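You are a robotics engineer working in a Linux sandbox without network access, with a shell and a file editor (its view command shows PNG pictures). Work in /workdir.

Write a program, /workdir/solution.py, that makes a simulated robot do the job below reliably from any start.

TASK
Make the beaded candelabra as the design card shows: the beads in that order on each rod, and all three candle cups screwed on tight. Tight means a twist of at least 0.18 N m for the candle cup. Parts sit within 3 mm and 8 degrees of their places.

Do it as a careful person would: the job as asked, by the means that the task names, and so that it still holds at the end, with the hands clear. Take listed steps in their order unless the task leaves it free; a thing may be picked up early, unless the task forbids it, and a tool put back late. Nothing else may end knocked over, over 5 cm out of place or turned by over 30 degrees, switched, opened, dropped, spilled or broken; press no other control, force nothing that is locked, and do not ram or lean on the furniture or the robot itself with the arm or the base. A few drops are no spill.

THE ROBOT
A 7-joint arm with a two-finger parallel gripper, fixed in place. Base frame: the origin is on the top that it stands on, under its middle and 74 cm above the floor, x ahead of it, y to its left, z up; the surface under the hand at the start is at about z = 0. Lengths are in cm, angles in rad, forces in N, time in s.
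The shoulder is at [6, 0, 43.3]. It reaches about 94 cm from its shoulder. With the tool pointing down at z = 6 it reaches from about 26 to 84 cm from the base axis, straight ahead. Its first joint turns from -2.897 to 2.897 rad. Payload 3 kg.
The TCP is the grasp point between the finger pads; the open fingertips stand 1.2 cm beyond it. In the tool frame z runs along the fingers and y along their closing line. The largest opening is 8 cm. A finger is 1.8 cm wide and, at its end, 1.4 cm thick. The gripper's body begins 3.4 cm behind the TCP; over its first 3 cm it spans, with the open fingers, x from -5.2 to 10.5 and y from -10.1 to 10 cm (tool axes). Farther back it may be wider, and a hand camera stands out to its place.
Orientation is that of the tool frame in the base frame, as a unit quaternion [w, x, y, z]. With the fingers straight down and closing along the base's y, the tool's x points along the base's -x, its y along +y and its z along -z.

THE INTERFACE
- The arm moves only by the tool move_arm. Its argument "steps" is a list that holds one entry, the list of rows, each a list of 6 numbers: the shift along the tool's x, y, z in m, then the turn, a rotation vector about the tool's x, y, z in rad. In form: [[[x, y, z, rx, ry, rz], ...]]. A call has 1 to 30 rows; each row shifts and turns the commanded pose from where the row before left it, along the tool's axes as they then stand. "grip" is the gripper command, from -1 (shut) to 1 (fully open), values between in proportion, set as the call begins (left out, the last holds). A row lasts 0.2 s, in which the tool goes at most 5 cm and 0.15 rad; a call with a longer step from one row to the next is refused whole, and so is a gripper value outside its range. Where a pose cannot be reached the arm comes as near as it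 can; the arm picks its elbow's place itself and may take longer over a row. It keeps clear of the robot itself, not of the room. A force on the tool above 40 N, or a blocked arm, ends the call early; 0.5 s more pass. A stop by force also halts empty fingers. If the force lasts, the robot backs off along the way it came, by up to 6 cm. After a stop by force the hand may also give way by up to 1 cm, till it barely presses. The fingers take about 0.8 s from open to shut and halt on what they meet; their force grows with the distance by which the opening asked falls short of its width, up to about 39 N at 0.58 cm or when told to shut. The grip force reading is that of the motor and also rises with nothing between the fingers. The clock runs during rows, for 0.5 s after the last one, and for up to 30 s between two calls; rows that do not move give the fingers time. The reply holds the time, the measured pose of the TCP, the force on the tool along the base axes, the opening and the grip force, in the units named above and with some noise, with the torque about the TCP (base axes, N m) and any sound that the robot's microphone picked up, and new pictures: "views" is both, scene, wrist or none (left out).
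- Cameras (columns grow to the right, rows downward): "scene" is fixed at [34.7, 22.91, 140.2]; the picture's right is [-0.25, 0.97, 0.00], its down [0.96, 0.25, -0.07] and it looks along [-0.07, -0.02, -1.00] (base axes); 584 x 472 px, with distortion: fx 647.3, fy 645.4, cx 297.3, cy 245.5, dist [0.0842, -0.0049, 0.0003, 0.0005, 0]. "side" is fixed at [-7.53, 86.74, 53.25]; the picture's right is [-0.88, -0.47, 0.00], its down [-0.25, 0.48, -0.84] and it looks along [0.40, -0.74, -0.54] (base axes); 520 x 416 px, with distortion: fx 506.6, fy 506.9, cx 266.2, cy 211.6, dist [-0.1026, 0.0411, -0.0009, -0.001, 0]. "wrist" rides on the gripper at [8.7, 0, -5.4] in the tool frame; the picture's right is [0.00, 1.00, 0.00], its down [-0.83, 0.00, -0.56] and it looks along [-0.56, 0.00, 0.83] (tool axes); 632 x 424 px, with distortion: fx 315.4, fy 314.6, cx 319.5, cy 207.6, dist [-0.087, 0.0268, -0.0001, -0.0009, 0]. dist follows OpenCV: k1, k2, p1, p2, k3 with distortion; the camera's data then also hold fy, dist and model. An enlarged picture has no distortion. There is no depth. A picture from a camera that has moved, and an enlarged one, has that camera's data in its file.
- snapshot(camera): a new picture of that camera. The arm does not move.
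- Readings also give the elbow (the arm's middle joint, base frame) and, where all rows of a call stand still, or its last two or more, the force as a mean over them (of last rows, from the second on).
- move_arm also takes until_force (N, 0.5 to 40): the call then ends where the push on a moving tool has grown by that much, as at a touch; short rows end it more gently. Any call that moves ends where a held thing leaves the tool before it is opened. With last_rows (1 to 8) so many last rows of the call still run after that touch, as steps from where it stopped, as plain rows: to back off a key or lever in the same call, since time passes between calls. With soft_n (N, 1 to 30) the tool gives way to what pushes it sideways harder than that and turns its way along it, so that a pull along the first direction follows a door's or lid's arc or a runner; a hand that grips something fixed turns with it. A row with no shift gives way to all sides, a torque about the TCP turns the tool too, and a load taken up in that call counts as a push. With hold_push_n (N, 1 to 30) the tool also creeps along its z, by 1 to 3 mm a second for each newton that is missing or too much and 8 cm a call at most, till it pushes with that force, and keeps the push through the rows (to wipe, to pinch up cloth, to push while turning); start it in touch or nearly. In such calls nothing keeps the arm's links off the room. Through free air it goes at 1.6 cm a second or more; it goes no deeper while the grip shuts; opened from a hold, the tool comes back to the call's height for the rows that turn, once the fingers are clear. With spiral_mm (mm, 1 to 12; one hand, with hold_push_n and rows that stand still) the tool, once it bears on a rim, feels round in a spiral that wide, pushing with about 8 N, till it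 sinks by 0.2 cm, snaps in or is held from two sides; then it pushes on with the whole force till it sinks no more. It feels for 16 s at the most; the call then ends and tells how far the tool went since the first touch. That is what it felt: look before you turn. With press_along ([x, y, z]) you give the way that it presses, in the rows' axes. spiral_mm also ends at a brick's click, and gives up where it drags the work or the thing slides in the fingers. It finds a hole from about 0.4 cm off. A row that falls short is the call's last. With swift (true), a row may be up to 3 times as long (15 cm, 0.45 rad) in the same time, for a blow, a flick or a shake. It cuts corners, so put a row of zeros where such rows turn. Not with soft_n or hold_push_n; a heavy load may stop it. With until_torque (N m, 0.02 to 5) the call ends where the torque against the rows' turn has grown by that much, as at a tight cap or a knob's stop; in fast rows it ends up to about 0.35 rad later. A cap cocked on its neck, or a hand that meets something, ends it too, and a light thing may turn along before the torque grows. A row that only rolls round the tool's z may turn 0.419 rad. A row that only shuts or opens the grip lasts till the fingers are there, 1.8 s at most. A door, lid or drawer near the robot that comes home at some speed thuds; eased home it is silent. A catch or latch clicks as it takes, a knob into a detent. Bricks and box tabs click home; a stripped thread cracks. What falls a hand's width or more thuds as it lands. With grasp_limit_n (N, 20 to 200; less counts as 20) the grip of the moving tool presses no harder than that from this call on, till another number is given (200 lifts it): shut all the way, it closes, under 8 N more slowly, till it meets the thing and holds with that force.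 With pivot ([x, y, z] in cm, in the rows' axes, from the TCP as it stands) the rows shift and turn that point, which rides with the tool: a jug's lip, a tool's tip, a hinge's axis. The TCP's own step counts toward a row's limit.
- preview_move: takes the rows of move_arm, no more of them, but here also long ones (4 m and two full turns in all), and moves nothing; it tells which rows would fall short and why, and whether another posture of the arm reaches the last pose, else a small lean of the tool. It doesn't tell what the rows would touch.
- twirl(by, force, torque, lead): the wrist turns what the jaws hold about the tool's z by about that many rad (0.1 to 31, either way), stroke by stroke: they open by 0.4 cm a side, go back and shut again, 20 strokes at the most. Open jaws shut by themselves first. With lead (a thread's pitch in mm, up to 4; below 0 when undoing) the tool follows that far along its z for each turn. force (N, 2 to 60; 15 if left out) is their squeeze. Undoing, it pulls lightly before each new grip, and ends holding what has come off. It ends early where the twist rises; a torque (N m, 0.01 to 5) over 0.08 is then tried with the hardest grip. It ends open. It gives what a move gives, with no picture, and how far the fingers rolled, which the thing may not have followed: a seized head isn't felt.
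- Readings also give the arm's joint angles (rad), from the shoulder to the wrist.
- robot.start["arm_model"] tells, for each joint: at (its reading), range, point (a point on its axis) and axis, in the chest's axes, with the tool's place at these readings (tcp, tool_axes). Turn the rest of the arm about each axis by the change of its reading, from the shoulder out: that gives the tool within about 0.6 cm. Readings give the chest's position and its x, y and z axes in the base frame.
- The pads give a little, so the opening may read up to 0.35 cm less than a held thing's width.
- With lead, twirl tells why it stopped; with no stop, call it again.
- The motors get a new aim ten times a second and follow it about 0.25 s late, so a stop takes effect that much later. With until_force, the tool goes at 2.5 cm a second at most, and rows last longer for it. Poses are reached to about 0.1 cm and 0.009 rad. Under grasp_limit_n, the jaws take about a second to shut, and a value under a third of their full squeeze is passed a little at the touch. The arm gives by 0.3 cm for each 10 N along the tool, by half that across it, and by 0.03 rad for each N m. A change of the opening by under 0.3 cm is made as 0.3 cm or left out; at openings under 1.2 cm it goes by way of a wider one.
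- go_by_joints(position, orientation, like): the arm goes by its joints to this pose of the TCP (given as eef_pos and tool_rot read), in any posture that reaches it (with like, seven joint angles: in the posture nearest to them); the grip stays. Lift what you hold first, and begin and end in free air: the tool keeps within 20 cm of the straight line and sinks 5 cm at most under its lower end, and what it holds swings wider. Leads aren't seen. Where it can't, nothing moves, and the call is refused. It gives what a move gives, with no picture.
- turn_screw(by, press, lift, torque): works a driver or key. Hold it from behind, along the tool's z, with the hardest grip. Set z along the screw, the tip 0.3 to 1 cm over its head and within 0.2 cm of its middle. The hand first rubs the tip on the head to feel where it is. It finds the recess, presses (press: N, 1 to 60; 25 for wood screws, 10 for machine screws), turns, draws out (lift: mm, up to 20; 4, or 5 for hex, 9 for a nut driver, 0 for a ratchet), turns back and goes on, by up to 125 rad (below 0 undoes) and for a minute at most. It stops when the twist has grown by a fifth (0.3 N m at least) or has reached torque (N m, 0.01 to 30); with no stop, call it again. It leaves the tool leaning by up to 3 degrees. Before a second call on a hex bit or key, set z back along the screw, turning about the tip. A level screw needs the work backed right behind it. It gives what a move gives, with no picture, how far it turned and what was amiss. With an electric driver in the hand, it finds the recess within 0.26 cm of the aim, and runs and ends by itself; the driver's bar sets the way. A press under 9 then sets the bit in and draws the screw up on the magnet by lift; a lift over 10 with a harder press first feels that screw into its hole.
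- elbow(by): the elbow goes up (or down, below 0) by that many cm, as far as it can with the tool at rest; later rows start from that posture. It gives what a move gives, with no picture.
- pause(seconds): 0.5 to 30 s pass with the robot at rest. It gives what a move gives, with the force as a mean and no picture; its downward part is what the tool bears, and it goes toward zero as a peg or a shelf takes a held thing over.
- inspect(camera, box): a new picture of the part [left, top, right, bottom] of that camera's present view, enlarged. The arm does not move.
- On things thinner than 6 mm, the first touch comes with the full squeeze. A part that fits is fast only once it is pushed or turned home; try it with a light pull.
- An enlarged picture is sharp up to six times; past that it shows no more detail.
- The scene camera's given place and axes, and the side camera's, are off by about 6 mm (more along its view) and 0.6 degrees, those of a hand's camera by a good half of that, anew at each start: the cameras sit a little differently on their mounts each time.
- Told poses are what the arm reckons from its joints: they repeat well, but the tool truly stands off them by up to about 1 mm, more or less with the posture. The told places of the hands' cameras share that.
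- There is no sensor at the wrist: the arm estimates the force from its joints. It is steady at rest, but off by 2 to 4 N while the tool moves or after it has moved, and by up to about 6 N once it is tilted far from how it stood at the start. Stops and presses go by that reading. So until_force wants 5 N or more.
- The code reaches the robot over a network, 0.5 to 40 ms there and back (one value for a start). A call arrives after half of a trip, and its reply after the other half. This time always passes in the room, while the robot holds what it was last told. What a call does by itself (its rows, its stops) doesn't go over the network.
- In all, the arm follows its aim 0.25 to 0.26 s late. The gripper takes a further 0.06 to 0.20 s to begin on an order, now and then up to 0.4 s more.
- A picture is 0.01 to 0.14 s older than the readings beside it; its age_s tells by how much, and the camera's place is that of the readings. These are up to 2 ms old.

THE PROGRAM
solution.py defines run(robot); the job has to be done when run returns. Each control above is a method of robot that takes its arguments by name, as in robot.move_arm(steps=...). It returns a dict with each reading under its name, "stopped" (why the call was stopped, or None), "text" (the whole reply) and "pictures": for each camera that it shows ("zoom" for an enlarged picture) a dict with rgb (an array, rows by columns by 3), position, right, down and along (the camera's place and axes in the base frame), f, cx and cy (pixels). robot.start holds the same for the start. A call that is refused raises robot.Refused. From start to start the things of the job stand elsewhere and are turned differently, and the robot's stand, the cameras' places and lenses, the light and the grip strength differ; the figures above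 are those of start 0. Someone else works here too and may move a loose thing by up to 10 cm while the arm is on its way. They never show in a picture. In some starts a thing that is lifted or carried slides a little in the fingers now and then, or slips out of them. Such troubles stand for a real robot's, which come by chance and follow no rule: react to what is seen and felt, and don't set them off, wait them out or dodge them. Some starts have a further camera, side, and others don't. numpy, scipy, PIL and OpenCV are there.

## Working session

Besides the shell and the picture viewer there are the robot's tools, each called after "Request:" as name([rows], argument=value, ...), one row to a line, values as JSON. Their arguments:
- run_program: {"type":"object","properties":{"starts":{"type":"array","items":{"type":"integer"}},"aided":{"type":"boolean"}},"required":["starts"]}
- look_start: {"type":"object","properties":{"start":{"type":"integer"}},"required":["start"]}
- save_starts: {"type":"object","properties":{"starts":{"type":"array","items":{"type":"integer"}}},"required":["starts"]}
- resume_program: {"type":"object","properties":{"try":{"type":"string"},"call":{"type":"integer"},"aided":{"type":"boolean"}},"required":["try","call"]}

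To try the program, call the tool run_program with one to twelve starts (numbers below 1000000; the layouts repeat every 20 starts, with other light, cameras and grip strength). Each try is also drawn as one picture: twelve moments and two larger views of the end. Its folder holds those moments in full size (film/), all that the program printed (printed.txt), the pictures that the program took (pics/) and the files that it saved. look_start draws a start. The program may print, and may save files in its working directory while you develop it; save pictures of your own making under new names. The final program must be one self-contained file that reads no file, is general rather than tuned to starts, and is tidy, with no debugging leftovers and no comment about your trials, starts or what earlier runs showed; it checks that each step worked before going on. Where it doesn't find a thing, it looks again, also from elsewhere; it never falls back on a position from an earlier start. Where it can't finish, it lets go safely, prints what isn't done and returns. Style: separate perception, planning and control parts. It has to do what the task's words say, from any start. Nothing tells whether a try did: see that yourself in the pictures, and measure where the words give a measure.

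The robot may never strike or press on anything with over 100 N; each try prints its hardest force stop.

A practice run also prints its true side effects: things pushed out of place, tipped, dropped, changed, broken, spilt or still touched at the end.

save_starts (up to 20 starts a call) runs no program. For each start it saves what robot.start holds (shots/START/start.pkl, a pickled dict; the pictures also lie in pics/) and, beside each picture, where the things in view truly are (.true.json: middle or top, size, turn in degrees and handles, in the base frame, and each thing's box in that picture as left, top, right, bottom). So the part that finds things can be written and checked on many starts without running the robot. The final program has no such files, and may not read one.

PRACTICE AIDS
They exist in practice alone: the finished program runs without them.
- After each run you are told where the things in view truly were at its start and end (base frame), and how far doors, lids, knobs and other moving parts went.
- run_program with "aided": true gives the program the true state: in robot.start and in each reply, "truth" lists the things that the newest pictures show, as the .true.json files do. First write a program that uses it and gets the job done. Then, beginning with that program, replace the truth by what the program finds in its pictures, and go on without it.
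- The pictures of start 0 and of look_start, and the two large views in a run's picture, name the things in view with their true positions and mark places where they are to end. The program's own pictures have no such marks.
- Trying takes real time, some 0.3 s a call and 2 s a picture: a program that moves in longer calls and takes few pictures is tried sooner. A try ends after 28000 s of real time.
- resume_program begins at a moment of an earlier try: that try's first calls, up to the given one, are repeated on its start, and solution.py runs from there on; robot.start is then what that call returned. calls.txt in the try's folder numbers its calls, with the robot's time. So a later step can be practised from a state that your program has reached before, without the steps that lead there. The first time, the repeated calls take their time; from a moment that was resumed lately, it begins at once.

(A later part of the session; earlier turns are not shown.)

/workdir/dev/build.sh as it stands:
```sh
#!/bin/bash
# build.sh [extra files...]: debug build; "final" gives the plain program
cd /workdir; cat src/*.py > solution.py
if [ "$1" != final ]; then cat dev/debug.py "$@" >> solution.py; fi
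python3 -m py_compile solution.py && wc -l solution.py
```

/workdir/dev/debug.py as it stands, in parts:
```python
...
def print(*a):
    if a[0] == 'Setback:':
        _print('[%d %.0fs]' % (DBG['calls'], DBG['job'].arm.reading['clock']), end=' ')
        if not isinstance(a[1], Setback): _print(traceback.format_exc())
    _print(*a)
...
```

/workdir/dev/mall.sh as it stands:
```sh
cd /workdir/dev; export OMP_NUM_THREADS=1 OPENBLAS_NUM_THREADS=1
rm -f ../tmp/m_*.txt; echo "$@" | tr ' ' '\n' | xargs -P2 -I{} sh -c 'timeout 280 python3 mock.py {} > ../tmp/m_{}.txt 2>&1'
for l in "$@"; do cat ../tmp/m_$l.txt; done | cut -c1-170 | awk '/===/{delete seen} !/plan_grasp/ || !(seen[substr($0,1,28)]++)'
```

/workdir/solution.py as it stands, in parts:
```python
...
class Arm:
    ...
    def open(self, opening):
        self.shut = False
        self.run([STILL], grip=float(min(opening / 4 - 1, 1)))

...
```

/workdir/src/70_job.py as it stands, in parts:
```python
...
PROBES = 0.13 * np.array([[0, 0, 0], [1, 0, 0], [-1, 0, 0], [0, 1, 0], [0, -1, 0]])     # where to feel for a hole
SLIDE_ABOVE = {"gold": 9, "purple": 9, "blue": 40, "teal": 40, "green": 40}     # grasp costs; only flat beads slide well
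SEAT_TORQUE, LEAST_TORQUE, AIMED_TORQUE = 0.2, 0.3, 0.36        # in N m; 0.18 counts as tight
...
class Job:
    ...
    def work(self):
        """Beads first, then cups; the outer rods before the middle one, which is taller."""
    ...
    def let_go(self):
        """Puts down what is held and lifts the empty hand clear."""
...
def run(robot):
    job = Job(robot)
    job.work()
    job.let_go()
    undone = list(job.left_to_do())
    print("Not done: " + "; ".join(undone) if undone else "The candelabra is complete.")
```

```bash
cd /workdir && python3 - <<'E'
import re
p='src/70_job.py'; s=open(p).read()
s=s.replace('''SLIDE_ABOVE = {"gold": 9, "purple": 9, "blue": 40, "teal": 40, "green": 40}     # grasp costs; only flat beads slide well''','''SLIDE_ABOVE = {"gold": 9, "purple": 9, "blue": 40, "teal": 40, "green": 40}     # grasp costs; flat beads slide best''')
s=s.replace('''    job.work()
    job.let_go()
''','''    job.work()
    try:
        job.let_go()
    except Setback as setback:
        print("Setback:", setback)
''')
open(p,'w').write(s)
E
bash dev/build.sh final; awk 'length>120 {print FILENAME": "FNR}' solution.py; bash dev/build.sh; time bash dev/mall.sh 0 2 4 6 8 13 15 16 17 18
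```

```text
1966 solution.py
2046 solution.py
=== layout 0
   plan_grasp [32.  -1.   1.5] yaw 97 pitch 0 roll -0 cost 14.3 [ 0.8  0.3 -1.   2.7 -2.6 -0.4  0.7] 0.3s
   plan_set_down [ 39.7 -11.1   2.4] yaw 15 pitch 5 roll 0 cost 10.2 [-0.   0.  -0.3  2.8 -0.1  0.4 -0.5] 6.5s
   put down, tilt 90
   plan_grasp [ 39.6 -11.    2.8] yaw 15 pitch -25 roll -5 cost 9.9 [ 0.2  0.1 -0.4  2.7  2.2  0.2 -2.6] 0.1s
   put down, tilt 18
   plan_grasp [ 22.2 -21.8   1.5] yaw 10 pitch 25 roll 0 cost 19.5 [-0.3 -0.1 -0.5  2.9 -0.7  0.7 -0.4] 1.7s
   plan_grasp [ 21.7 -21.7   1.7] yaw 0 pitch 0 roll 0 cost 14.8 [-0.1  0.3 -1.   2.6 -2.5 -0.4  1.5] 1.7s
   slid gold [-2.772  1.148 -0.   ] [ 19.478 -20.602   0.45 ]
0 left [] calls 1312 sim 1484 cpu 38 [26. 26. 26.]
=== layout 2
   plan_grasp [  1.6 -42.4   1.8] yaw 135 pitch -25 roll 0 cost 13.9 [-2.2  0.3  0.6  2.4 -0.6  0.9 -3.5] 2.1s
   plan_threading NONE
   put down, tilt 5
   plan_grasp NONE
   plan_slide [ -1.1 -24.    2.5] yaw -137 pitch -20 roll -12 cost 25.1 [-0.4  0.3 -0.7  2.9  2.1 -0.3 -0.9] 4.0s
   slid gold [-3.  0.  0.] [ -3.   -24.5    0.45]
   plan_grasp [ -2.9 -24.4   1.4] yaw -135 pitch -10 roll 0 cost 13.6 [-1.6  0.1 -0.   2.8  2.5 -0.2 -1.8] 1.7s
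   plan_slide NONE
fetch second outer cup [25.  25.   5.2 25.  25.  25.  25. ] 0.1s
   plan_turning NONE
   plan_turning NONE
   plan_turning NONE
   UNREACHABLE [30.72  -3.537 27.367]
2 left [] calls 1265 sim 1409 cpu 98 [26. 26. 26.]
=== layout 4
   plan_grasp [ 22.3 -24.8   1.6] yaw -95 pitch -20 roll 0 cost 9.9 [ 0.5  0.3 -1.   2.8  2.2 -0.1 -1. ] 1.1s
   plan_grasp [34.2 -3.3  1.6] yaw -90 pitch 35 roll 0 cost 8.2 [-0.8 -0.1  0.6  2.9  0.9  0.7  0.4] 0.5s
   plan_grasp [21.1 55.1  2. ] yaw 44 pitch -25 roll 0 cost 12.5 [ 1.9  0.5 -0.6  2.4 -0.  -0.   0.7] 0.7s
   put down, tilt 53
4 left [] calls 1267 sim 1428 cpu 24 [26. 26. 26.]
=== layout 6
   plan_grasp [ 30.6 -26.9   2. ] yaw -100 pitch -25 roll 0 cost 8.9 [ 0.1  0.4 -0.6  2.5  2.3 -0.3 -0.9] 2.4s
   plan_grasp [ 30.5 -26.9   2.5] yaw 84 pitch 50 roll 0 cost 23.0 [ 0.2  0.1 -0.8  2.8 -1.8  0.7 -0.3] 1.0s
   put down, tilt 86
   plan_grasp [ 44.1 -31.    1.9] yaw -5 pitch 50 roll 0 cost 9.1 [-0.6  0.7  0.   1.8 -0.4  1.5 -0.3] 0.1s
6 left [] calls 1249 sim 1392 cpu 19 [26. 26. 26.]
=== layout 8
   plan_grasp [35.7 28.4  2. ] yaw 45 pitch -5 roll -0 cost 13.4 [ 0.8  0.1 -0.   2.7  0.   0.2 -0. ] 0.3s
   plan_grasp [35.8 28.4  2. ] yaw 45 pitch -5 roll 5 cost 13.8 [ 0.5  0.1  0.3  2.7  0.3  0.2 -0.3] 0.2s
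   plan_grasp [35.8 28.4  1.9] yaw 45 pitch -5 roll 5 cost 13.4 [ 0.5  0.1  0.3  2.7  0.3  0.2 -0.3] 0.2s
   plan_set_down [ 52.  -13.    2.7] yaw 15 pitch 0 roll 0 cost 8.2 [-0.3  0.3  0.   2.5 -0.   0.4 -0.5] 6.1s
   put down, tilt 90
   plan_grasp [ 51.5 -13.1   2.7] yaw -165 pitch 55 roll 0 cost 8.6 [-0.4  0.3 -0.   2.6  2.3  0.7  0.3] 0.0s
8 left [] calls 1235 sim 1366 cpu 25 [26. 26. 26.]
=== layout 13
   plan_grasp NONE
   slid purple [ 1.148  2.772 -0.   ] [25.398 -0.228  0.55 ]
13 left [] calls 1232 sim 1382 cpu 47 [26. 26. 26.]
=== layout 15
   plan_grasp [23.  33.9  2.2] yaw -68 pitch 30 roll -5 cost 8.9 [-0.4  0.5  1.4  2.9  0.7 -0.   1.4] 0.2s
   plan_grasp [-1.2 30.1  1.8] yaw -111 pitch -10 roll -0 cost 12.0 [ 1.6 -0.1  0.2  2.9  0.3  0.4 -2.8] 0.2s
   plan_set_down [ 6.  37.   2.6] yaw 30 pitch -5 roll 0 cost 9.6 [ 1.8  0.  -0.2  2.8 -0.3  0.2  1.3] 4.8s
   put down, tilt 90
   plan_grasp [ 5.7 36.8  2.8] yaw 30 pitch -25 roll -0 cost 8.7 [ 2.2  0.4 -0.2  2.5  2.1 -0.4 -0.7] 0.1s
   put down, tilt 18
   plan_grasp [19.8 47.7  2.2] yaw -176 pitch 30 roll 0 cost 11.6 [ 1.5  0.3 -0.2  2.4 -1.   0.5 -0.9] 0.8s
   put down, tilt 47
   UNREACHABLE [25.224 14.669 27.367]
15 left [] calls 1343 sim 1522 cpu 32 [26. 26. 26.]
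=== layout 16
   plan_grasp NONE
   plan_grasp [26.4 29.6  1.8] yaw 96 pitch -5 roll -6 cost 9.0 [ 1.5  0.1 -0.3  2.9  1.   0.  -1.5] 0.1s
   plan_grasp [25.2 56.3  1.9] yaw -125 pitch 45 roll 0 cost 18.0 [ 1.1  0.5  0.1  2.1 -2.4  0.3 -0.6] 2.6s
   plan_grasp [25.3 56.2  2.1] yaw -115 pitch 45 roll 0 cost 19.6 [ 0.7  0.6  0.5  2.1 -2.6  0.3 -0.8] 2.0s
   plan_grasp [25.2 56.2  2.1] yaw -115 pitch 45 roll 0 cost 19.5 [ 0.6  0.6  0.6  2.1 -2.6  0.3 -0.8] 2.0s
   put down, tilt 90
   plan_grasp [25.9 44.8  2.8] yaw 63 pitch -25 roll 0 cost 8.3 [ 1.3  0.4 -0.   2.2  2.4 -0.1 -2.2] 0.1s
   put down, tilt 18
   plan_grasp [ 33.2 -24.9   1.5] yaw -90 pitch -20 roll 0 cost 12.5 [ 0.7  0.2 -1.3  2.9 -0.   0.   1. ] 0.9s
   plan_grasp [ 33.2 -24.6   2. ] yaw 94 pitch 40 roll -3 cost 22.8 [-0.3  0.1 -0.3  2.8 -2.   0.5 -0.3] 0.3s
   plan_slide [ 32.5 -25.1   3.6] yaw 86 pitch 19 roll 23 cost 8.6 [ 0.1  0.1 -0.7  2.7 -0.8  0.7 -1.5] 0.9s
   slid gold [ 5.543 -2.296 -0.   ] [ 38.793 -27.046   0.45 ]
16 left [] calls 1324 sim 1515 cpu 37 [26. 26. 26.]
=== layout 17
   plan_grasp NONE
   plan_slide NONE
Setback: the fingers do not get hold of the gold part
   UNREACHABLE [21.369 14.003 27.367]
   plan_grasp [ 69.9 -22.1   1.5] yaw -45 pitch -20 roll 0 cost 13.2 [-0.1  0.6 -0.2  1.9 -0.1  0.3  0.6] 0.9s
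   plan_grasp [ 69.4 -21.7   2.3] yaw -60 pitch -25 roll 0 cost 10.0 [ 0.   0.7 -0.3  2.  -0.4  0.3  1.2] 0.5s
   plan_slide [ 70.2 -22.2   3.4] yaw -117 pitch -30 roll 11 cost 24.1 [ 0.6  1.  -0.9  1.7  0.3  0.7  1.8] 0.3s
   plan_grasp [ 69.2 -21.4   2.1] yaw -45 pitch 20 roll 0 cost 22.6 [-0.4  0.9 -0.   1.4  0.2  1.2  0.3] 1.9s
   plan_grasp [ 69.7 -21.8   2.3] yaw -60 pitch -25 roll 0 cost 10.3 [ 0.   0.7 -0.3  1.9 -0.4  0.3  1.2] 0.5s
   plan_slide [ 70.5 -22.4   3.4] yaw -117 pitch -30 roll 11 cost 24.4 [ 0.6  1.1 -0.9  1.7  0.3  0.7  1.8] 0.6s
   plan_slide [ 70.5 -22.4   3.4] yaw -117 pitch -30 roll 11 cost 24.4 [ 0.6  1.1 -0.9  1.7  0.3  0.7  1.8] 0.7s
   slid gold [ 5.543 -2.296 -0.   ] [ 75.293 -24.296   0.45 ]
   plan_grasp [ 75.1 -24.2   1.5] yaw -100 pitch -25 roll 0 cost 13.9 [ 0.2  1.  -0.6  1.4  0.   0.8  1.5] 1.0s
   plan_grasp [ 75.3 -24.4   1.5] yaw -100 pitch -25 roll 0 cost 13.9 [ 0.2  1.  -0.6  1.4  0.   0.8  1.5] 1.0s
   plan_slide [ 74.2 -23.9   2.6] yaw 85 pitch 49 roll 11 cost 21.1 [-0.1  1.  -0.1  1.3 -0.9  1.2 -1.2] 1.6s
   slid gold [ 1.148  2.772 -0.   ] [ 76.441 -21.524   0.45 ]
   plan_slide [17.5 17.3  3.2] yaw 15 pitch 40 roll 0 cost 9.8 [ 0.5 -0.   0.3  2.9  0.4  1.   0.2] 1.4s
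   slid gold [ 4.243 -4.243 -0.   ] [21.743 13.007  1.25 ]
17 left [] calls 1375 sim 1580 cpu 112 [26. 26. 26.]
=== layout 18
   plan_grasp [12.5 25.8  2.8] yaw -90 pitch -20 roll 0 cost 10.1 [ 1.3 -0.1  0.1  2.9 -0.1  0.7 -3.3] 1.2s
18 left [] calls 1206 sim 1339 cpu 22 [26. 26. 26.]
real	4m41.999s
user	7m35.585s
sys	0m6.884s
```

Request:
run_program(starts=[23,27,30,31,32,33,34,36,37,38,39,42])

```text
start 23: the program ran to its end; ended at 2356 s after 2055 calls; force stops 0; side effects: none; picture: runs/027_start23/film.png
truly, at the start (base frame, cm): candelabra base middle [37.9, 2.2, 7.5], turned 86.0 degrees; spacer bead middle [33.6, 30.8, 1.3], turned -20.0 degrees; round bead middle [26.5, 30.6, 2.1], turned 135.0 degrees; barrel bead middle [29.0, 42.5, 1.3], turned -27.0 degrees; spacer bead middle [29.1, 24.8, 1.3], turned 69.0 degrees; spacer bead middle [24.7, -27.6, 1.3], turned 91.0 degrees; round bead middle [29.5, -33.5, 2.1], turned 152.0 degrees; barrel bead middle [27.0, -16.7, 2.1], turned 131.0 degrees; spacer bead middle [31.1, -22.2, 1.3], turned -149.0 degrees; spacer bead middle [22.1, -35.9, 0.9], turned 169.0 degrees; round bead middle [23.0, 37.2, 2.1], turned 100.0 degrees; disc bead middle [39.1, -29.8, 1.4], turned -118.0 degrees; barrel bead middle [28.1, 19.5, 2.1], turned -60.0 degrees; disc bead middle [31.2, -27.4, 1.4], turned -109.0 degrees; round bead middle [42.4, 22.1, 2.1], turned -88.0 degrees; spacer bead middle [24.6, -22.4, 1.3], turned -29.0 degrees
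truly, at the end (base frame, cm): candelabra base middle [37.8, 2.2, 7.5], turned 86.0 degrees; spacer bead middle [38.4, 10.7, 9.0], turned -154.0 degrees; round bead middle [37.2, -6.3, 4.7], turned -29.0 degrees; barrel bead middle [37.8, 2.2, 8.4], turned 93.0 degrees; spacer bead middle [37.2, -6.2, 3.0], turned 97.0 degrees; spacer bead middle [37.9, 2.2, 3.0], turned 120.0 degrees; round bead middle [38.5, 10.7, 4.7], turned 87.0 degrees; barrel bead middle [38.4, 10.6, 7.3], turned -33.0 degrees; spacer bead middle [37.3, -6.2, 9.0], turned -111.0 degrees; spacer bead middle [37.8, 2.2, 13.7], turned 74.0 degrees; round bead middle [37.8, 2.2, 12.0], turned -18.0 degrees; disc bead middle [37.8, 2.2, 10.2], turned -27.0 degrees; barrel bead middle [37.2, -6.2, 7.3], turned -81.0 degrees; disc bead middle [37.8, 2.2, 6.5], turned -65.0 degrees; round bead middle [37.8, 2.2, 4.7], turned -34.0 degrees; spacer bead middle [38.4, 10.7, 3.0], turned -98.0 degrees
.04  0.1   0.26  0.26  0.23  0.15  0.12  0.17  0.09  0.04  0.02  0.15  0.    0.09]
[2032 2336s] stroke 25.6 True False [37.77  2.27 15.77] [ 0.   0.1  0.   3.  -0.   0.1 -2.4] F ([0.9, 4.6, 0.4], 0.17, 30.9, '')
[2050 2351s] WRING 0.41 idle -0.00 [-0.07 -0.07  0.02  0.08  0.04  0.13  0.36  0.2   0.31  0.35  0.26  0.24  0.45  0.43  0.53]
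[2051 2352s] stroke 26.3 True True [37.74  2.34 15.77] [-0.1  0.1  0.1  3.  -0.1  0.1 -2.5] F ([-3.7, 2.6, 1.1], 0.53, 30.5, '')
The candelabra is complete.
                                                                                                                                                                                                                                                                                                                                                                                                                                                                                                                                                                                                                                                                                                                                                                                                                                                                                                                                                                                                                                                                                                                                                                                                                                                                                                                                                                                                                                                                                                                                                                                                                                                                                                                                                                                                                                                                                                                                                                                                                                                                                END

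start 27: the program ran to its end; ended at 1894 s after 1657 calls; force stops 0; side effects: none; picture: runs/027_start27/film.png
truly, at the start (base frame, cm): candelabra base middle [33.7, 16.4, 7.5], turned -167.0 degrees; spacer bead middle [35.2, 42.9, 1.3], turned 32.0 degrees; round bead middle [26.5, 43.6, 2.1], turned 130.0 degrees; barrel bead middle [34.8, 48.1, 2.1], turned -1.0 degrees; spacer bead middle [41.6, 32.3, 1.3], turned -165.0 degrees; spacer bead middle [35.9, -4.1, 1.3], turned 15.0 degrees; round bead middle [28.0, -27.5, 1.5], turned 10.0 degrees; barrel bead middle [42.7, -8.0, 2.1], turned -145.0 degrees; spacer bead middle [37.6, -11.1, 1.3], turned -110.0 degrees; spacer bead middle [21.8, -17.7, 0.5], turned 70.0 degrees; round bead middle [17.9, 48.8, 1.3], turned -102.0 degrees; disc bead middle [26.6, -5.5, 1.4], turned -95.0 degrees; barrel bead middle [29.2, 32.3, 2.1], turned -78.0 degrees; disc bead middle [33.0, -16.6, 1.4], turned -110.0 degrees; round bead middle [24.3, 36.8, 2.1], turned 127.0 degrees; spacer bead middle [26.8, -15.0, 1.3], turned -45.0 degrees
truly, at the end (base frame, cm): candelabra base middle [33.6, 16.4, 7.5], turned -168.0 degrees; spacer bead middle [41.9, 18.2, 3.0], turned 37.0 degrees; round bead middle [25.3, 14.6, 4.7], turned 60.0 degrees; barrel bead middle [33.6, 16.4, 8.4], turned -149.0 degrees; spacer bead middle [25.3, 14.6, 3.0], turned 30.0 degrees; spacer bead middle [25.3, 14.5, 9.0], turned 74.0 degrees; round bead middle [41.9, 18.2, 4.7], turned -22.0 degrees; barrel bead middle [41.9, 18.2, 7.3], turned -132.0 degrees; spacer bead middle [41.9, 18.2, 9.0], turned 6.0 degrees; spacer bead middle [33.6, 16.3, 13.7], turned 160.0 degrees; round bead middle [33.6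, 16.3, 12.0], turned 68.0 degrees; disc bead middle [33.6, 16.4, 6.5], turned -138.0 degrees; barrel bead middle [25.3, 14.6, 7.3], turned 170.0 degrees; disc bead middle [33.6, 16.4, 10.2], turned 168.0 degrees; round bead middle [33.6, 16.4, 4.7], turned 43.0 degrees; spacer bead middle [33.6, 16.4, 3.0], turned 145.0 degrees
.16  0.11  0.12 -0.    0.07  0.1   0.08  0.17  0.16  0.06  0.15  0.13]
[1632 1873s] stroke 25.9 True False [33.54 16.25 15.83] [ 0.4  0.1  0.1  2.9 -0.2  0.1 -1.8] F ([3.6, -1.5, 0.4], 0.25, 22.9, '')
[1652 1889s] WRING 0.41 idle 0.09 [-0.    0.05 -0.    0.01 -0.05  0.17  0.26  0.24  0.27  0.34  0.24  0.31  0.28  0.29  0.4   0.44  0.53]
[1653 1890s] stroke 26.7 True True [33.55 16.21 15.83] [ 0.3  0.1  0.2  2.9 -0.2  0.1 -1.9] F ([-0.4, 0.6, 0.3], 0.62, 23.0, '')
The candelabra is complete.
                                                                                                                                                                                                                                                                                                                                                                                                                                                                                                                                                                                                                                                                                                                                                                                                                                                                                                                                                                                                                                                                                                                                                                                                                                                                                                                                                                                                                                                                                                                                                                                                                                     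                                                                                                                                                                                                                                                                                                                                                                                                                                           END

start 30: the program ran to its end; ended at 1734 s after 1423 calls; force stops 0; side effects: none; picture: runs/027_start30/film.png
truly, at the start (base frame, cm): candelabra base middle [37.6, 3.8, 7.5], turned 94.0 degrees; spacer bead middle [34.5, 19.6, 0.7], turned -14.0 degrees; round bead middle [24.4, 30.9, 2.1], turned 50.0 degrees; barrel bead middle [33.8, 39.5, 2.1], turned -20.0 degrees; spacer bead middle [33.5, 33.7, 1.3], turned 125.0 degrees; spacer bead middle [24.3, -16.9, 1.3], turned -117.0 degrees; round bead middle [37.5, -44.4, 1.3], turned 31.0 degrees; barrel bead middle [39.1, -10.8, 1.3], turned -138.0 degrees; spacer bead middle [25.7, -27.1, 1.3], turned 5.0 degrees; spacer bead middle [29.2, -34.7, 1.3], turned 124.0 degrees; round bead middle [26.5, 38.8, 2.1], turned 130.0 degrees; disc bead middle [32.6, -15.7, 1.4], turned -174.0 degrees; barrel bead middle [42.8, 24.7, 2.1], turned 11.0 degrees; disc bead middle [39.1, -21.3, 1.4], turned 77.0 degrees; round bead middle [27.5, 24.0, 2.1], turned -155.0 degrees; spacer bead middle [34.1, -26.3, 1.3], turned 62.0 degrees
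truly, at the end (base frame, cm): candelabra base middle [37.4, 3.8, 7.5], turned 94.0 degrees; spacer bead middle [38.0, -4.7, 3.0], turned -136.0 degrees; round bead middle [38.0, -4.7, 4.7], turned 92.0 degrees; barrel bead middle [37.4, 3.8, 8.4], turned -129.0 degrees; spacer bead middle [37.4, 3.7, 3.0], turned -50.0 degrees; spacer bead middle [38.1, -4.7, 9.0], turned 12.0 degrees; round bead middle [36.8, 12.2, 4.7], turned 72.0 degrees; barrel bead middle [38.0, -4.6, 7.3], turned -178.0 degrees; spacer bead middle [36.8, 12.2, 9.0], turned 102.0 degrees; spacer bead middle [37.4, 3.8, 13.7], turned 2.0 degrees; round bead middle [37.4, 3.8, 12.0], turned -40.0 degrees; disc bead middle [37.4, 3.8, 6.5], turned -112.0 degrees; barrel bead middle [36.8, 12.3, 7.3], turned 108.0 degrees; disc bead middle [37.4, 3.8, 10.2], turned 170.0 degrees; round bead middle [37.4, 3.8, 4.7], turned 30.0 degrees; spacer bead middle [36.8, 12.3, 3.0], turned 129.0 degrees
5 -0.04 -0.05  0.01  0.04  0.01  0.05  0.07  0.12 -0.02  0.13  0.15  0.23  0.22  0.23  0.27  0.27  0.35]
[1404 1717s] stroke 26.3 True False [37.45  3.85 15.88] [ 0.2  0.1 -0.   3.   0.   0.1  1.8] F ([-4.0, -2.8, 1.1], 0.25, 44.3, '')
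[1418 1728s] WRING 0.41 idle -0.15 [ 0.01 -0.04  0.09 -0.09  0.03  0.2   0.26  0.37  0.31  0.43  0.52]
[1419 1730s] stroke 26.7 True True [37.42  3.83 15.88] [ 0.1  0.1  0.   3.  -0.   0.1  1.4] F ([0.0, -1.6, 0.9], 0.37, 44.1, '')
The candelabra is complete.
                                                                                                                                                                                                                                                                                                                                                                                                                                                                                                                                                                                                                                                                                                                                                                                                                                                                                                                                                                                                                                                                                                                                                                                                                                                                                                                                                                                                                                                                                                                                                                                                                                                                                                                                                                                                                                                                                                                                                                                                                                                                                END

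start 31: the program ran to its end; ended at 1922 s after 1672 calls; force stops 1, the hardest at 86 N; side effects: none; picture: runs/027_start31/film.png
truly, at the start (base frame, cm): candelabra base middle [36.3, 13.2, 7.5], turned 90.0 degrees; spacer bead middle [33.7, 44.0, 1.3], turned -24.0 degrees; round bead middle [26.5, 43.6, 2.1], turned 130.0 degrees; barrel bead middle [33.0, 48.8, 2.1], turned 170.0 degrees; spacer bead middle [26.5, 33.2, 1.3], turned -150.0 degrees; spacer bead middle [26.9, -17.3, 1.3], turned 40.0 degrees; round bead middle [44.0, 1.0, 1.3], turned -172.0 degrees; barrel bead middle [26.0, -5.8, 2.1], turned 167.0 degrees; spacer bead middle [31.6, -12.9, 1.3], turned -163.0 degrees; spacer bead middle [35.6, -21.8, 1.3], turned -90.0 degrees; round bead middle [26.5, 48.8, 2.1], turned 130.0 degrees; disc bead middle [35.4, -3.3, 1.1], turned 71.0 degrees; barrel bead middle [42.4, 35.3, 2.1], turned -21.0 degrees; disc bead middle [42.0, -11.1, 1.4], turned -40.0 degrees; round bead middle [26.5, 38.4, 2.1], turned -70.0 degrees; spacer bead middle [25.7, -11.0, 1.3], turned -33.0 degrees
truly, at the end (base frame, cm): candelabra base middle [36.7, 18.1, 7.5], turned 94.0 degrees; spacer bead middle [36.7, 18.1, 3.0], turned 105.0 degrees; round bead middle [36.1, 26.5, 4.7], turned 98.0 degrees; barrel bead middle [36.7, 18.1, 8.4], turned 41.0 degrees; spacer bead middle [37.3, 9.7, 3.0], turned -149.0 degrees; spacer bead middle [36.1, 26.5, 9.0], turned -136.0 degrees; round bead middle [37.3, 9.7, 4.7], turned 131.0 degrees; barrel bead middle [37.3, 9.7, 7.3], turned 164.0 degrees; spacer bead middle [36.1, 26.6, 3.0], turned 142.0 degrees; spacer bead middle [36.7, 18.1, 13.7], turned 44.0 degrees; round bead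 middle [36.7, 18.1, 12.0], turned 48.0 degrees; disc bead middle [36.7, 18.0, 6.5], turned 101.0 degrees; barrel bead middle [36.0, 26.6, 7.3], turned 47.0 degrees; disc bead middle [36.7, 18.1, 10.2], turned -177.0 degrees; round bead middle [36.7, 18.0, 4.7], turned -45.0 degrees; spacer bead middle [37.3, 9.7, 9.0], turned -105.0 degrees
.9  0.   0.4 -2.4] 0.0s
[1647 1897s] d136 fit cup n1 c [36.67 18.06 16.56] d [0.   0.   0.06] ax [0.01 0.   1.  ] sc 2.97 0.1s
[1650 1902s] creep True left [-0.05 -0.01  0.  ] of 0.00 F [3.0, 1.3, 1.3] tilt 0.004
[1667 1916s] WRING 0.37 idle 0.09 [-0.02  0.06 -0.02 -0.   -0.01  0.2   0.09  0.27  0.23  0.21  0.2   0.27  0.35  0.47  0.38]
[1668 1918s] stroke 26.8 True True [36.59 18.09 15.82] [ 0.5  0.2  0.   2.8 -0.   0.1 -2.1] F ([-1.5, 5.5, 1.2], 0.47, 40.7, '')
The candelabra is complete.
                                                                                                                                                                                                                                                                                                                                                                                                                                                                                                                                                                                                                                                                                                                                                                                                                                                                                                                                                                                                                                                                                                                                                                                                                                                                                                                                                                                                                                                                                                                                                                                                                        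                                                                                                                                                                                                                                                                                                                                                                                                                                                        END

start 32: the program ran to its end; ended at 1716 s after 1469 calls; force stops 0; side effects: none; picture: runs/027_start32/film.png
truly, at the start (base frame, cm): candelabra base middle [27.3, 20.0, 7.5], turned 140.0 degrees; spacer bead middle [28.0, 43.4, 1.3], turned 90.0 degrees; round bead middle [21.5, 48.6, 2.1], turned 130.0 degrees; barrel bead middle [40.1, 35.3, 1.3], turned -7.0 degrees; spacer bead middle [21.5, 38.2, 1.3], turned -150.0 degrees; spacer bead middle [21.0, -12.2, 1.3], turned 87.0 degrees; round bead middle [36.6, -19.1, 2.1], turned 42.0 degrees; barrel bead middle [21.5, -1.8, 2.1], turned 167.0 degrees; spacer bead middle [35.8, -0.7, 1.3], turned 87.0 degrees; spacer bead middle [30.6, -19.7, 1.3], turned -91.0 degrees; round bead middle [22.8, 54.8, 2.1], turned -146.0 degrees; disc bead middle [30.0, 2.2, 0.6], turned -16.0 degrees; barrel bead middle [35.0, 31.0, 1.3], turned 100.0 degrees; disc bead middle [27.0, -3.7, 1.4], turned 104.0 degrees; round bead middle [21.5, 43.4, 2.1], turned -70.0 degrees; spacer bead middle [21.2, -7.0, 1.3], turned -33.0 degrees
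truly, at the end (base frame, cm): candelabra base middle [27.1, 19.9, 7.5], turned 139.0 degrees; spacer bead middle [20.7, 25.5, 3.0], turned -19.0 degrees; round bead middle [33.5, 14.4, 4.7], turned 41.0 degrees; barrel bead middle [20.7, 25.5, 7.3], turned -171.0 degrees; spacer bead middle [33.5, 14.3, 3.0], turned 51.0 degrees; round bead middle [20.7, 25.5, 4.7], turned -108.0 degrees; barrel bead middle [27.1, 20.0, 8.4], turned 164.0 degrees; spacer bead middle [33.5, 14.3, 9.0], turned 49.0 degrees; spacer bead middle [27.1, 19.9, 3.0], turned -106.0 degrees; round bead middle [27.1, 19.9, 12.0], turned -29.0 degrees; disc bead middle [27.1, 20.0, 6.5], turned -98.0 degrees; barrel bead middle [33.5, 14.4, 7.3], turned 68.0 degrees; disc bead middle [27.2, 19.9, 10.2], turned -175.0 degrees; round bead middle [27.1, 20.0, 4.7], turned 34.0 degrees; candle cup middle [27.1, 19.9, 15.9], turned -90.0 degrees; candle cup middle [33.5, 14.4, 11.2], turned -44.0 degrees
710s] WRING 0.40 idle 0.00 [-0.09  0.1   0.01 -0.   -0.01  0.11  0.12  0.28  0.3  -0.02  0.4   0.48  0.32  0.1   0.52  0.66]
[1465 1711s] stroke 27.5 True True [27.05 19.8  15.81] [ 1.1  0.3 -0.6  2.7 -2.  -0.2 -1.7] F ([-6.9, 0.8, 4.6], 0.66, 35.4, '')
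[1469 1714s] !! move_arm [27.08, 19.91, 28.61] [-1.3, 1.7, -1.4] 5.25 ['out of reach, approached as far as the arm can: row 3 (row 3: joint 1, 5, 6 at its end (1 is at the shoulder); short by 1.4 cm and 0.0 rad)']
The candelabra is complete.
                                                                                                                                                                                                                                                                                                                                                                                                                                                                                                                                                                                                                                                                                                                                                                                                                                                                                                                                                                                                                                                                                                                                                                                                                                                                                                                                                                                                                                                                                                                                                                                                                                                                                                                                                                                                                                                                                                                                                                                                                                                                                END

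start 33: the program ran to its end; ended at 2862 s after 2680 calls; force stops 1, the hardest at 40 N; side effects: none; picture: runs/027_start33/film.png
truly, at the start (base frame, cm): candelabra base middle [33.5, 13.5, 7.5], turned -90.0 degrees; spacer bead middle [40.4, 44.4, 1.3], turned 90.0 degrees; round bead middle [26.5, 43.6, 2.1], turned 130.0 degrees; barrel bead middle [33.0, 48.8, 2.1], turned 170.0 degrees; spacer bead middle [27.9, 30.1, 0.9], turned -69.0 degrees; spacer bead middle [40.5, -10.3, 1.3], turned -74.0 degrees; round bead middle [53.3, -20.7, 1.3], turned 14.0 degrees; barrel bead middle [25.5, -15.0, 2.1], turned 174.0 degrees; spacer bead middle [33.7, -12.0, 1.3], turned -148.0 degrees; spacer bead middle [44.4, -23.3, 1.3], turned 155.0 degrees; round bead middle [45.2, 49.5, 1.4], turned 50.0 degrees; disc bead middle [24.2, -3.0, 0.9], turned -1.0 degrees; barrel bead middle [33.8, 37.8, 2.1], turned 170.0 degrees; disc bead middle [33.9, -17.2, 1.4], turned -108.0 degrees; round bead middle [26.5, 38.4, 2.1], turned -70.0 degrees; spacer bead middle [42.2, -4.5, 1.3], turned 111.0 degrees
truly, at the end (base frame, cm): candelabra base middle [33.4, 13.5, 7.5], turned -89.0 degrees; spacer bead middle [33.4, 13.6, 3.0], turned 99.0 degrees; round bead middle [33.5, 5.0, 4.7], turned 11.0 degrees; barrel bead middle [33.3, 13.6, 8.4], turned 53.0 degrees; spacer bead middle [33.5, 5.1, 3.0], turned 105.0 degrees; spacer bead middle [33.3, 22.1, 3.0], turned 76.0 degrees; round bead middle [33.3, 22.1, 4.7], turned -23.0 degrees; barrel bead middle [33.3, 22.0, 7.3], turned 96.0 degrees; spacer bead middle [33.3, 22.0, 9.0], turned -52.0 degrees; spacer bead middle [33.4, 13.5, 13.7], turned -168.0 degrees; round bead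 middle [33.4, 13.5, 12.0], turned 44.0 degrees; disc bead middle [33.4, 13.5, 6.5], turned 4.0 degrees; barrel bead middle [33.5, 5.0, 7.3], turned -68.0 degrees; disc bead middle [33.4, 13.5, 10.2], turned -143.0 degrees; round bead middle [33.4, 13.5, 4.7], turned 143.0 degrees; spacer bead middle [33.5, 5.1, 9.0], turned -18.0 degrees
.92 8.8s
[2666 2839s] ==== fetch cup middle
[2666 2839s] onward [0.8 1.  1.  2.5 0.7 0.4 0.5]
[2667 2847s] plan_grasp [41.5  28.75  2.9 ] yaw -0 pitch 10 roll 0 cost 0.7 q [0.5 0.3 0.1 2.4 0.1 0.6 0.5] 0.0s
[2677 2858s] d159 fit cup n1 c [41.57 28.36  2.45] d [ 0.07 -0.39  0.15] ax [ 0.09 -0.6   0.79] sc 3.15 0.5s
[2677 2858s] plan_grasp NONE 0.2s
[2678 2860s] plan_grasp NONE 0.2s
[2678 2860s] Setback: the fingers do not get hold of the cup part
Not done: the cup of the middle rod is not on
                                                                                                                                                                                                                                                                                                                                                                                                                                                                                                                                                                                                                                                                                                                                                                                                                                                                                                                                                                                                                                                                                                                                                                                                                                                                                                                                                                                                                                                                                                                                                                                                                           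                                                                                                                                                                                                                                                                                                                                                                                                                                                     END

start 34: the program ran to its end; ended at 1738 s after 1470 calls; force stops 0; side effects: none; picture: runs/027_start34/film.png
truly, at the start (base frame, cm): candelabra base middle [29.7, 17.1, 7.5], turned -47.0 degrees; spacer bead middle [31.7, 39.8, 1.3], turned 115.0 degrees; round bead middle [26.5, 43.6, 2.1], turned 130.0 degrees; barrel bead middle [32.2, 49.5, 2.1], turned 4.0 degrees; spacer bead middle [26.5, 33.2, 1.3], turned -150.0 degrees; spacer bead middle [31.1, -10.4, 1.3], turned -40.0 degrees; round bead middle [31.7, -21.6, 2.1], turned 107.0 degrees; barrel bead middle [37.6, -17.1, 2.1], turned 133.0 degrees; spacer bead middle [36.1, -10.2, 1.3], turned 152.0 degrees; spacer bead middle [22.5, -22.7, 0.9], turned 122.0 degrees; round bead middle [37.9, 55.5, 1.3], turned -131.0 degrees; disc bead middle [26.8, -3.4, 1.2], turned 139.0 degrees; barrel bead middle [37.0, 34.2, 2.1], turned -47.0 degrees; disc bead middle [42.3, -19.8, 1.4], turned 1.0 degrees; round bead middle [26.5, 38.4, 2.1], turned -70.0 degrees; spacer bead middle [26.5, -11.4, 1.3], turned -30.0 degrees
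truly, at the end (base frame, cm): candelabra base middle [29.6, 17.1, 7.5], turned -48.0 degrees; spacer bead middle [23.9, 23.3, 3.0], turned 180.0 degrees; round bead middle [35.2, 10.8, 4.7], turned 82.0 degrees; barrel bead middle [29.6, 17.1, 8.4], turned 114.0 degrees; spacer bead middle [35.3, 10.7, 3.0], turned -51.0 degrees; spacer bead middle [23.9, 23.4, 9.0], turned 35.0 degrees; round bead middle [23.9, 23.3, 4.7], turned 7.0 degrees; barrel bead middle [23.9, 23.4, 7.3], turned 101.0 degrees; spacer bead middle [35.3, 10.7, 9.0], turned 85.0 degrees; spacer bead middle [29.6, 17.1, 13.7], turned -135.0 degrees; round bead middle [29.6, 17.0, 12.0], turned -126.0 degrees; disc bead middle [29.6, 17.0, 6.5], turned -153.0 degrees; barrel bead middle [35.3, 10.8, 7.3], turned 102.0 degrees; disc bead middle [29.6, 17.1, 10.2], turned -26.0 degrees; round bead middle [29.6, 17.1, 4.7], turned 34.0 degrees; spacer bead middle [29.6, 17.1, 3.0], turned 130.0 degrees
05  0.13  0.01 -0.08 -0.09 -0.1  -0.03 -0.07 -0.07  0.   -0.04 -0.06 -0.13]
[1444 1716s] stroke 26.0 True False [29.53 17.06 15.82] [0.6 0.  0.  3.  0.2 0.2 0.3] F ([2.7, -0.8, -2.4], -0.04, 32.7, '')
[1465 1732s] WRING 0.35 idle 0.03 [-0.03 -0.04  0.03  0.02  0.02  0.08  0.09  0.16  0.18  0.24  0.19  0.31  0.22  0.19  0.08  0.28  0.42  0.63]
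[1466 1734s] stroke 26.9 True True [29.53 17.07 15.82] [0.6 0.1 0.1 3.  0.2 0.2 0.3] F ([3.0, -1.8, -0.8], 0.66, 32.1, '')
The candelabra is complete.
                                                                                                                                                                                                                                                                                                                                                                                                                                                                                                                                                                                                                                                                                                                                                                                                                                                                                                                                                                                                                                                                                                                                                                                                                                                                                                                                                                                                                                                                                                                                                                                                                                                                                                                                                                                                                                                                                                                                                                                                                                                                                END

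start 36: the program ran to its end; ended at 2859 s after 2524 calls; force stops 2, the hardest at 189 N; side effects: none; picture: runs/027_start36/film.png
truly, at the start (base frame, cm): candelabra base middle [32.6, 13.0, 7.5], turned -84.0 degrees; spacer bead middle [34.6, 44.0, 1.3], turned 174.0 degrees; round bead middle [29.6, 43.9, 2.1], turned 94.0 degrees; barrel bead middle [31.1, 50.2, 2.1], turned -156.0 degrees; spacer bead middle [26.6, 30.1, 0.9], turned 71.0 degrees; spacer bead middle [24.5, -17.1, 1.3], turned 19.0 degrees; round bead middle [51.4, -12.9, 1.5], turned 54.0 degrees; barrel bead middle [27.3, 0.3, 1.3], turned -45.0 degrees; spacer bead middle [39.1, -10.4, 1.3], turned 157.0 degrees; spacer bead middle [33.2, -24.8, 0.9], turned 141.0 degrees; round bead middle [25.6, 56.8, 1.5], turned -49.0 degrees; disc bead middle [34.4, -6.5, 1.4], turned 74.0 degrees; barrel bead middle [39.6, 33.5, 2.1], turned 12.0 degrees; disc bead middle [32.2, -14.0, 1.4], turned -54.0 degrees; round bead middle [32.3, 38.7, 2.1], turned -115.0 degrees; spacer bead middle [41.9, -4.0, 1.3], turned -105.0 degrees
truly, at the end (base frame, cm): candelabra base middle [32.6, 13.0, 7.5], turned -84.0 degrees; spacer bead middle [32.6, 13.0, 3.0], turned 58.0 degrees; round bead middle [31.7, 21.5, 4.8], turned 0.0 degrees; barrel bead middle [32.6, 13.1, 8.4], turned -90.0 degrees; spacer bead middle [33.5, 4.5, 3.1], turned -79.0 degrees; spacer bead middle [31.7, 21.5, 9.1], turned 141.0 degrees; round bead middle [33.4, 4.5, 4.8], turned -121.0 degrees; barrel bead middle [33.5, 4.5, 7.3], turned 82.0 degrees; spacer bead middle [31.7, 21.4, 3.1], turned 108.0 degrees; spacer bead middle [33.2, -24.8, 0.9], turned 141.0 degrees; round bead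 middle [32.5, 13.0, 12.0], turned 30.0 degrees; disc bead middle [32.6, 13.0, 6.5], turned 67.0 degrees; barrel bead middle [31.7, 21.5, 7.3], turned -11.0 degrees; disc bead middle [32.6, 13.0, 10.2], turned -160.0 degrees; round bead middle [32.6, 13.0, 4.7], turned 5.0 degrees; spacer bead middle [33.5, 4.6, 9.1], turned -117.0 degrees
   0.89] -> [ 38.65 -27.17   0.45]
[2514 2849s] plan_grasp [ 38.65 -27.18   1.55] yaw 85 pitch 30 roll 0 cost 19.2 q [ 0.7  0.6 -1.2  2.8 -0.  -0.  -1.8] 0.6s
[2522 2857s] d162 fit gold n1 c [ 38.61 -28.01   0.65] d [-0.04 -0.83  0.2 ] ax [ 0.16 -0.97  0.2 ] sc 0.04 0.5s
[2522 2857s] Setback: the gold part is not where it was
Not done: the cup of the first outer rod is not on; the middle rod lacks the beads gold; the cup of the middle rod is not on; the cup of the second outer rod is not on
                                                                                                                                                                                                                                                                                                                                                                                                                                                                                                                                                                                                                                                                                                                                                                                                                                                                                                                                                                                                                                                                                                                                                                                                                                                                                                                                                                                                                                                                                                                                                                                                                          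                                                                                                                                                                                                                                                                                                                                                                                                                                                      END

start 37: the program ran to its end; ended at 2238 s after 1931 calls; force stops 0; side effects: none; picture: runs/027_start37/film.png
truly, at the start (base frame, cm): 
truly, at the end (base frame, cm): candelabra base middle [42.1, 0.5, 7.5], turned -172.0 degrees; spacer bead middle [33.7, -0.6, 9.0], turned -79.0 degrees; round bead middle [50.5, 1.7, 4.7], turned -62.0 degrees; barrel bead middle [42.1, 0.6, 8.4], turned -81.0 degrees; spacer bead middle [42.1, 0.5, 3.0], turned 59.0 degrees; spacer bead middle [50.5, 1.7, 9.0], turned 98.0 degrees; round bead middle [33.7, -0.7, 4.7], turned -146.0 degrees; barrel bead middle [33.6, -0.6, 7.3], turned -66.0 degrees; spacer bead middle [42.0, 0.5, 13.7], turned -126.0 degrees; spacer bead middle [50.5, 1.7, 3.0], turned -118.0 degrees; round bead middle [42.0, 0.5, 12.0], turned 92.0 degrees; disc bead middle [42.0, 0.5, 6.5], turned -57.0 degrees; barrel bead middle [50.5, 1.7, 7.3], turned 127.0 degrees; disc bead middle [42.1, 0.5, 10.2], turned 41.0 degrees; round bead middle [42.1, 0.5, 4.7], turned 75.0 degrees; spacer bead middle [33.6, -0.6, 3.0], turned -91.0 degrees
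15  0.    0.05  0.   -0.02  0.03  0.19  0.03 -0.05  0.05  0.04  0.03  0.12  0.14]
[1908 2219s] stroke 25.7 True False [41.95  0.47 15.81] [-0.2  0.2  0.2  2.8 -0.2  0.2 -2.3] F ([1.3, 1.9, -0.1], 0.26, 40.1, '')
[1926 2233s] WRING 0.37 idle 0.04 [-0.05 -0.03 -0.05  0.06  0.08  0.14  0.23  0.03  0.25  0.14  0.29  0.41  0.3   0.33  0.44]
[1927 2234s] stroke 26.4 True True [41.95  0.48 15.81] [-0.3  0.2  0.2  2.8 -0.2  0.2 -2.5] F ([0.6, -1.0, -0.6], 0.48, 40.3, '')
The candelabra is complete.
                                                                                                                                                                                                                                                                                                                                                                                                                                                                                                                                                                                                                                                                                                                                                                                                                                                                                                                                                                                                                                                                                                                                                                                                                                                                                                                                                                                                                                                                                                                                                                                                                                                                                                                                                                                                                                                                                                                                                                                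                                                                                                END

start 38: the program ran to its end; ended at 1847 s after 1587 calls; force stops 0; side effects: none; picture: runs/027_start38/film.png
truly, at the start (base frame, cm): candelabra base middle [40.5, 1.2, 7.5], turned -36.0 degrees; spacer bead middle [24.7, 23.6, 1.3], turned -12.0 degrees; round bead middle [29.7, 21.5, 2.1], turned 84.0 degrees; barrel bead middle [12.1, 40.0, 1.3], turned -113.0 degrees; spacer bead middle [23.5, 13.9, 1.3], turned -105.0 degrees; spacer bead middle [65.1, -20.1, 1.3], turned 111.0 degrees; round bead middle [61.4, -26.0, 2.1], turned -75.0 degrees; barrel bead middle [63.6, -3.3, 2.1], turned 70.0 degrees; spacer bead middle [65.8, -7.5, 1.3], turned -124.0 degrees; spacer bead middle [73.3, -18.4, 1.3], turned 87.0 degrees; round bead middle [12.5, 25.0, 2.1], turned 175.0 degrees; disc bead middle [57.6, -9.5, 1.4], turned -154.0 degrees; barrel bead middle [26.2, 17.5, 2.1], turned 149.0 degrees; disc bead middle [60.5, -14.1, 1.4], turned -44.0 degrees; round bead middle [34.7, 24.4, 2.1], turned -135.0 degrees; spacer bead middle [57.4, -18.2, 1.3], turned -64.0 degrees
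truly, at the end (base frame, cm): candelabra base middle [40.4, 1.2, 7.5], turned -38.0 degrees; spacer bead middle [33.7, 6.3, 9.0], turned 34.0 degrees; round bead middle [47.2, -4.0, 4.7], turned 11.0 degrees; barrel bead middle [40.4, 1.2, 8.4], turned 117.0 degrees; spacer bead middle [47.2, -4.1, 3.0], turned -177.0 degrees; spacer bead middle [40.4, 1.2, 3.0], turned -68.0 degrees; round bead middle [33.7, 6.4, 4.7], turned 148.0 degrees; barrel bead middle [33.7, 6.3, 7.3], turned 23.0 degrees; spacer bead middle [33.7, 6.4, 3.0], turned 163.0 degrees; spacer bead middle [40.5, 1.1, 13.7], turned 143.0 degrees; round bead middle [40.5, 1.1, 12.0], turned -54.0 degrees; disc bead middle [40.5, 1.2, 6.5], turned -81.0 degrees; barrel bead middle [47.2, -4.0, 7.3], turned -73.0 degrees; disc bead middle [40.4, 1.2, 10.2], turned 174.0 degrees; round bead middle [40.5, 1.1, 4.7], turned -124.0 degrees; spacer bead middle [47.1, -4.0, 9.0], turned 45.0 degrees
6  0.12  0.22  0.05  0.07  0.13  0.07  0.26  0.19  0.16  0.18  0.28]
[1562 1826s] stroke 26.8 True False [40.43  1.21 15.78] [ 0.1  0.1 -0.1  2.9  0.1  0.1 -2.5] F ([0.5, 3.9, -1.3], 0.19, 36.2, '')
[1582 1842s] WRING 0.44 idle -0.02 [ 0.03 -0.01  0.05  0.01 -0.07  0.15  0.2   0.26  0.08  0.16  0.39  0.29  0.18  0.32  0.37  0.47  0.6 ]
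[1583 1843s] stroke 27.6 True True [40.43  1.19 15.78] [ 0.1  0.1 -0.1  2.9  0.1  0.1 -2.5] F ([-1.5, -0.9, 1.4], 0.58, 35.6, '')
The candelabra is complete.
                                                                                                                                                                                                                                                                                                                                                                                                                                                                                                                                                                                                                                                                                                                                                                                                                                                                                                                                                                                                                                                                                                                                                                                                                                                                                                                                                                                                                                                                                                                                                                                                                                                                                                                                                                                                                                                                                                                                                                                                                                                                                END

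start 39: the program ran to its end; ended at 2941 s after 2747 calls; force stops 11, the hardest at 297 N; side effects: none; picture: runs/027_start39/film.png
truly, at the start (base frame, cm): candelabra base middle [36.4, 3.7, 7.5], turned -90.0 degrees; spacer bead middle [38.7, 32.6, 1.3], turned -21.0 degrees; round bead middle [32.4, 25.3, 2.1], turned -123.0 degrees; barrel bead middle [33.0, 38.8, 2.1], turned 170.0 degrees; spacer bead middle [40.4, 19.3, 0.5], turned -29.0 degrees; spacer bead middle [26.5, -26.6, 1.3], turned 90.0 degrees; round bead middle [48.0, -21.7, 1.3], turned -166.0 degrees; barrel bead middle [37.9, -20.3, 2.1], turned -54.0 degrees; spacer bead middle [30.9, -25.7, 1.3], turned -7.0 degrees; spacer bead middle [26.5, -31.8, 1.3], turned 90.0 degrees; round bead middle [23.0, 42.8, 1.3], turned 2.0 degrees; disc bead middle [42.7, -12.4, 0.9], turned -157.0 degrees; barrel bead middle [34.5, 33.5, 2.1], turned -80.0 degrees; disc bead middle [33.5, -13.0, 1.0], turned 30.0 degrees; round bead middle [25.5, 26.2, 2.1], turned -99.0 degrees; spacer bead middle [28.0, -19.7, 1.3], turned 112.0 degrees
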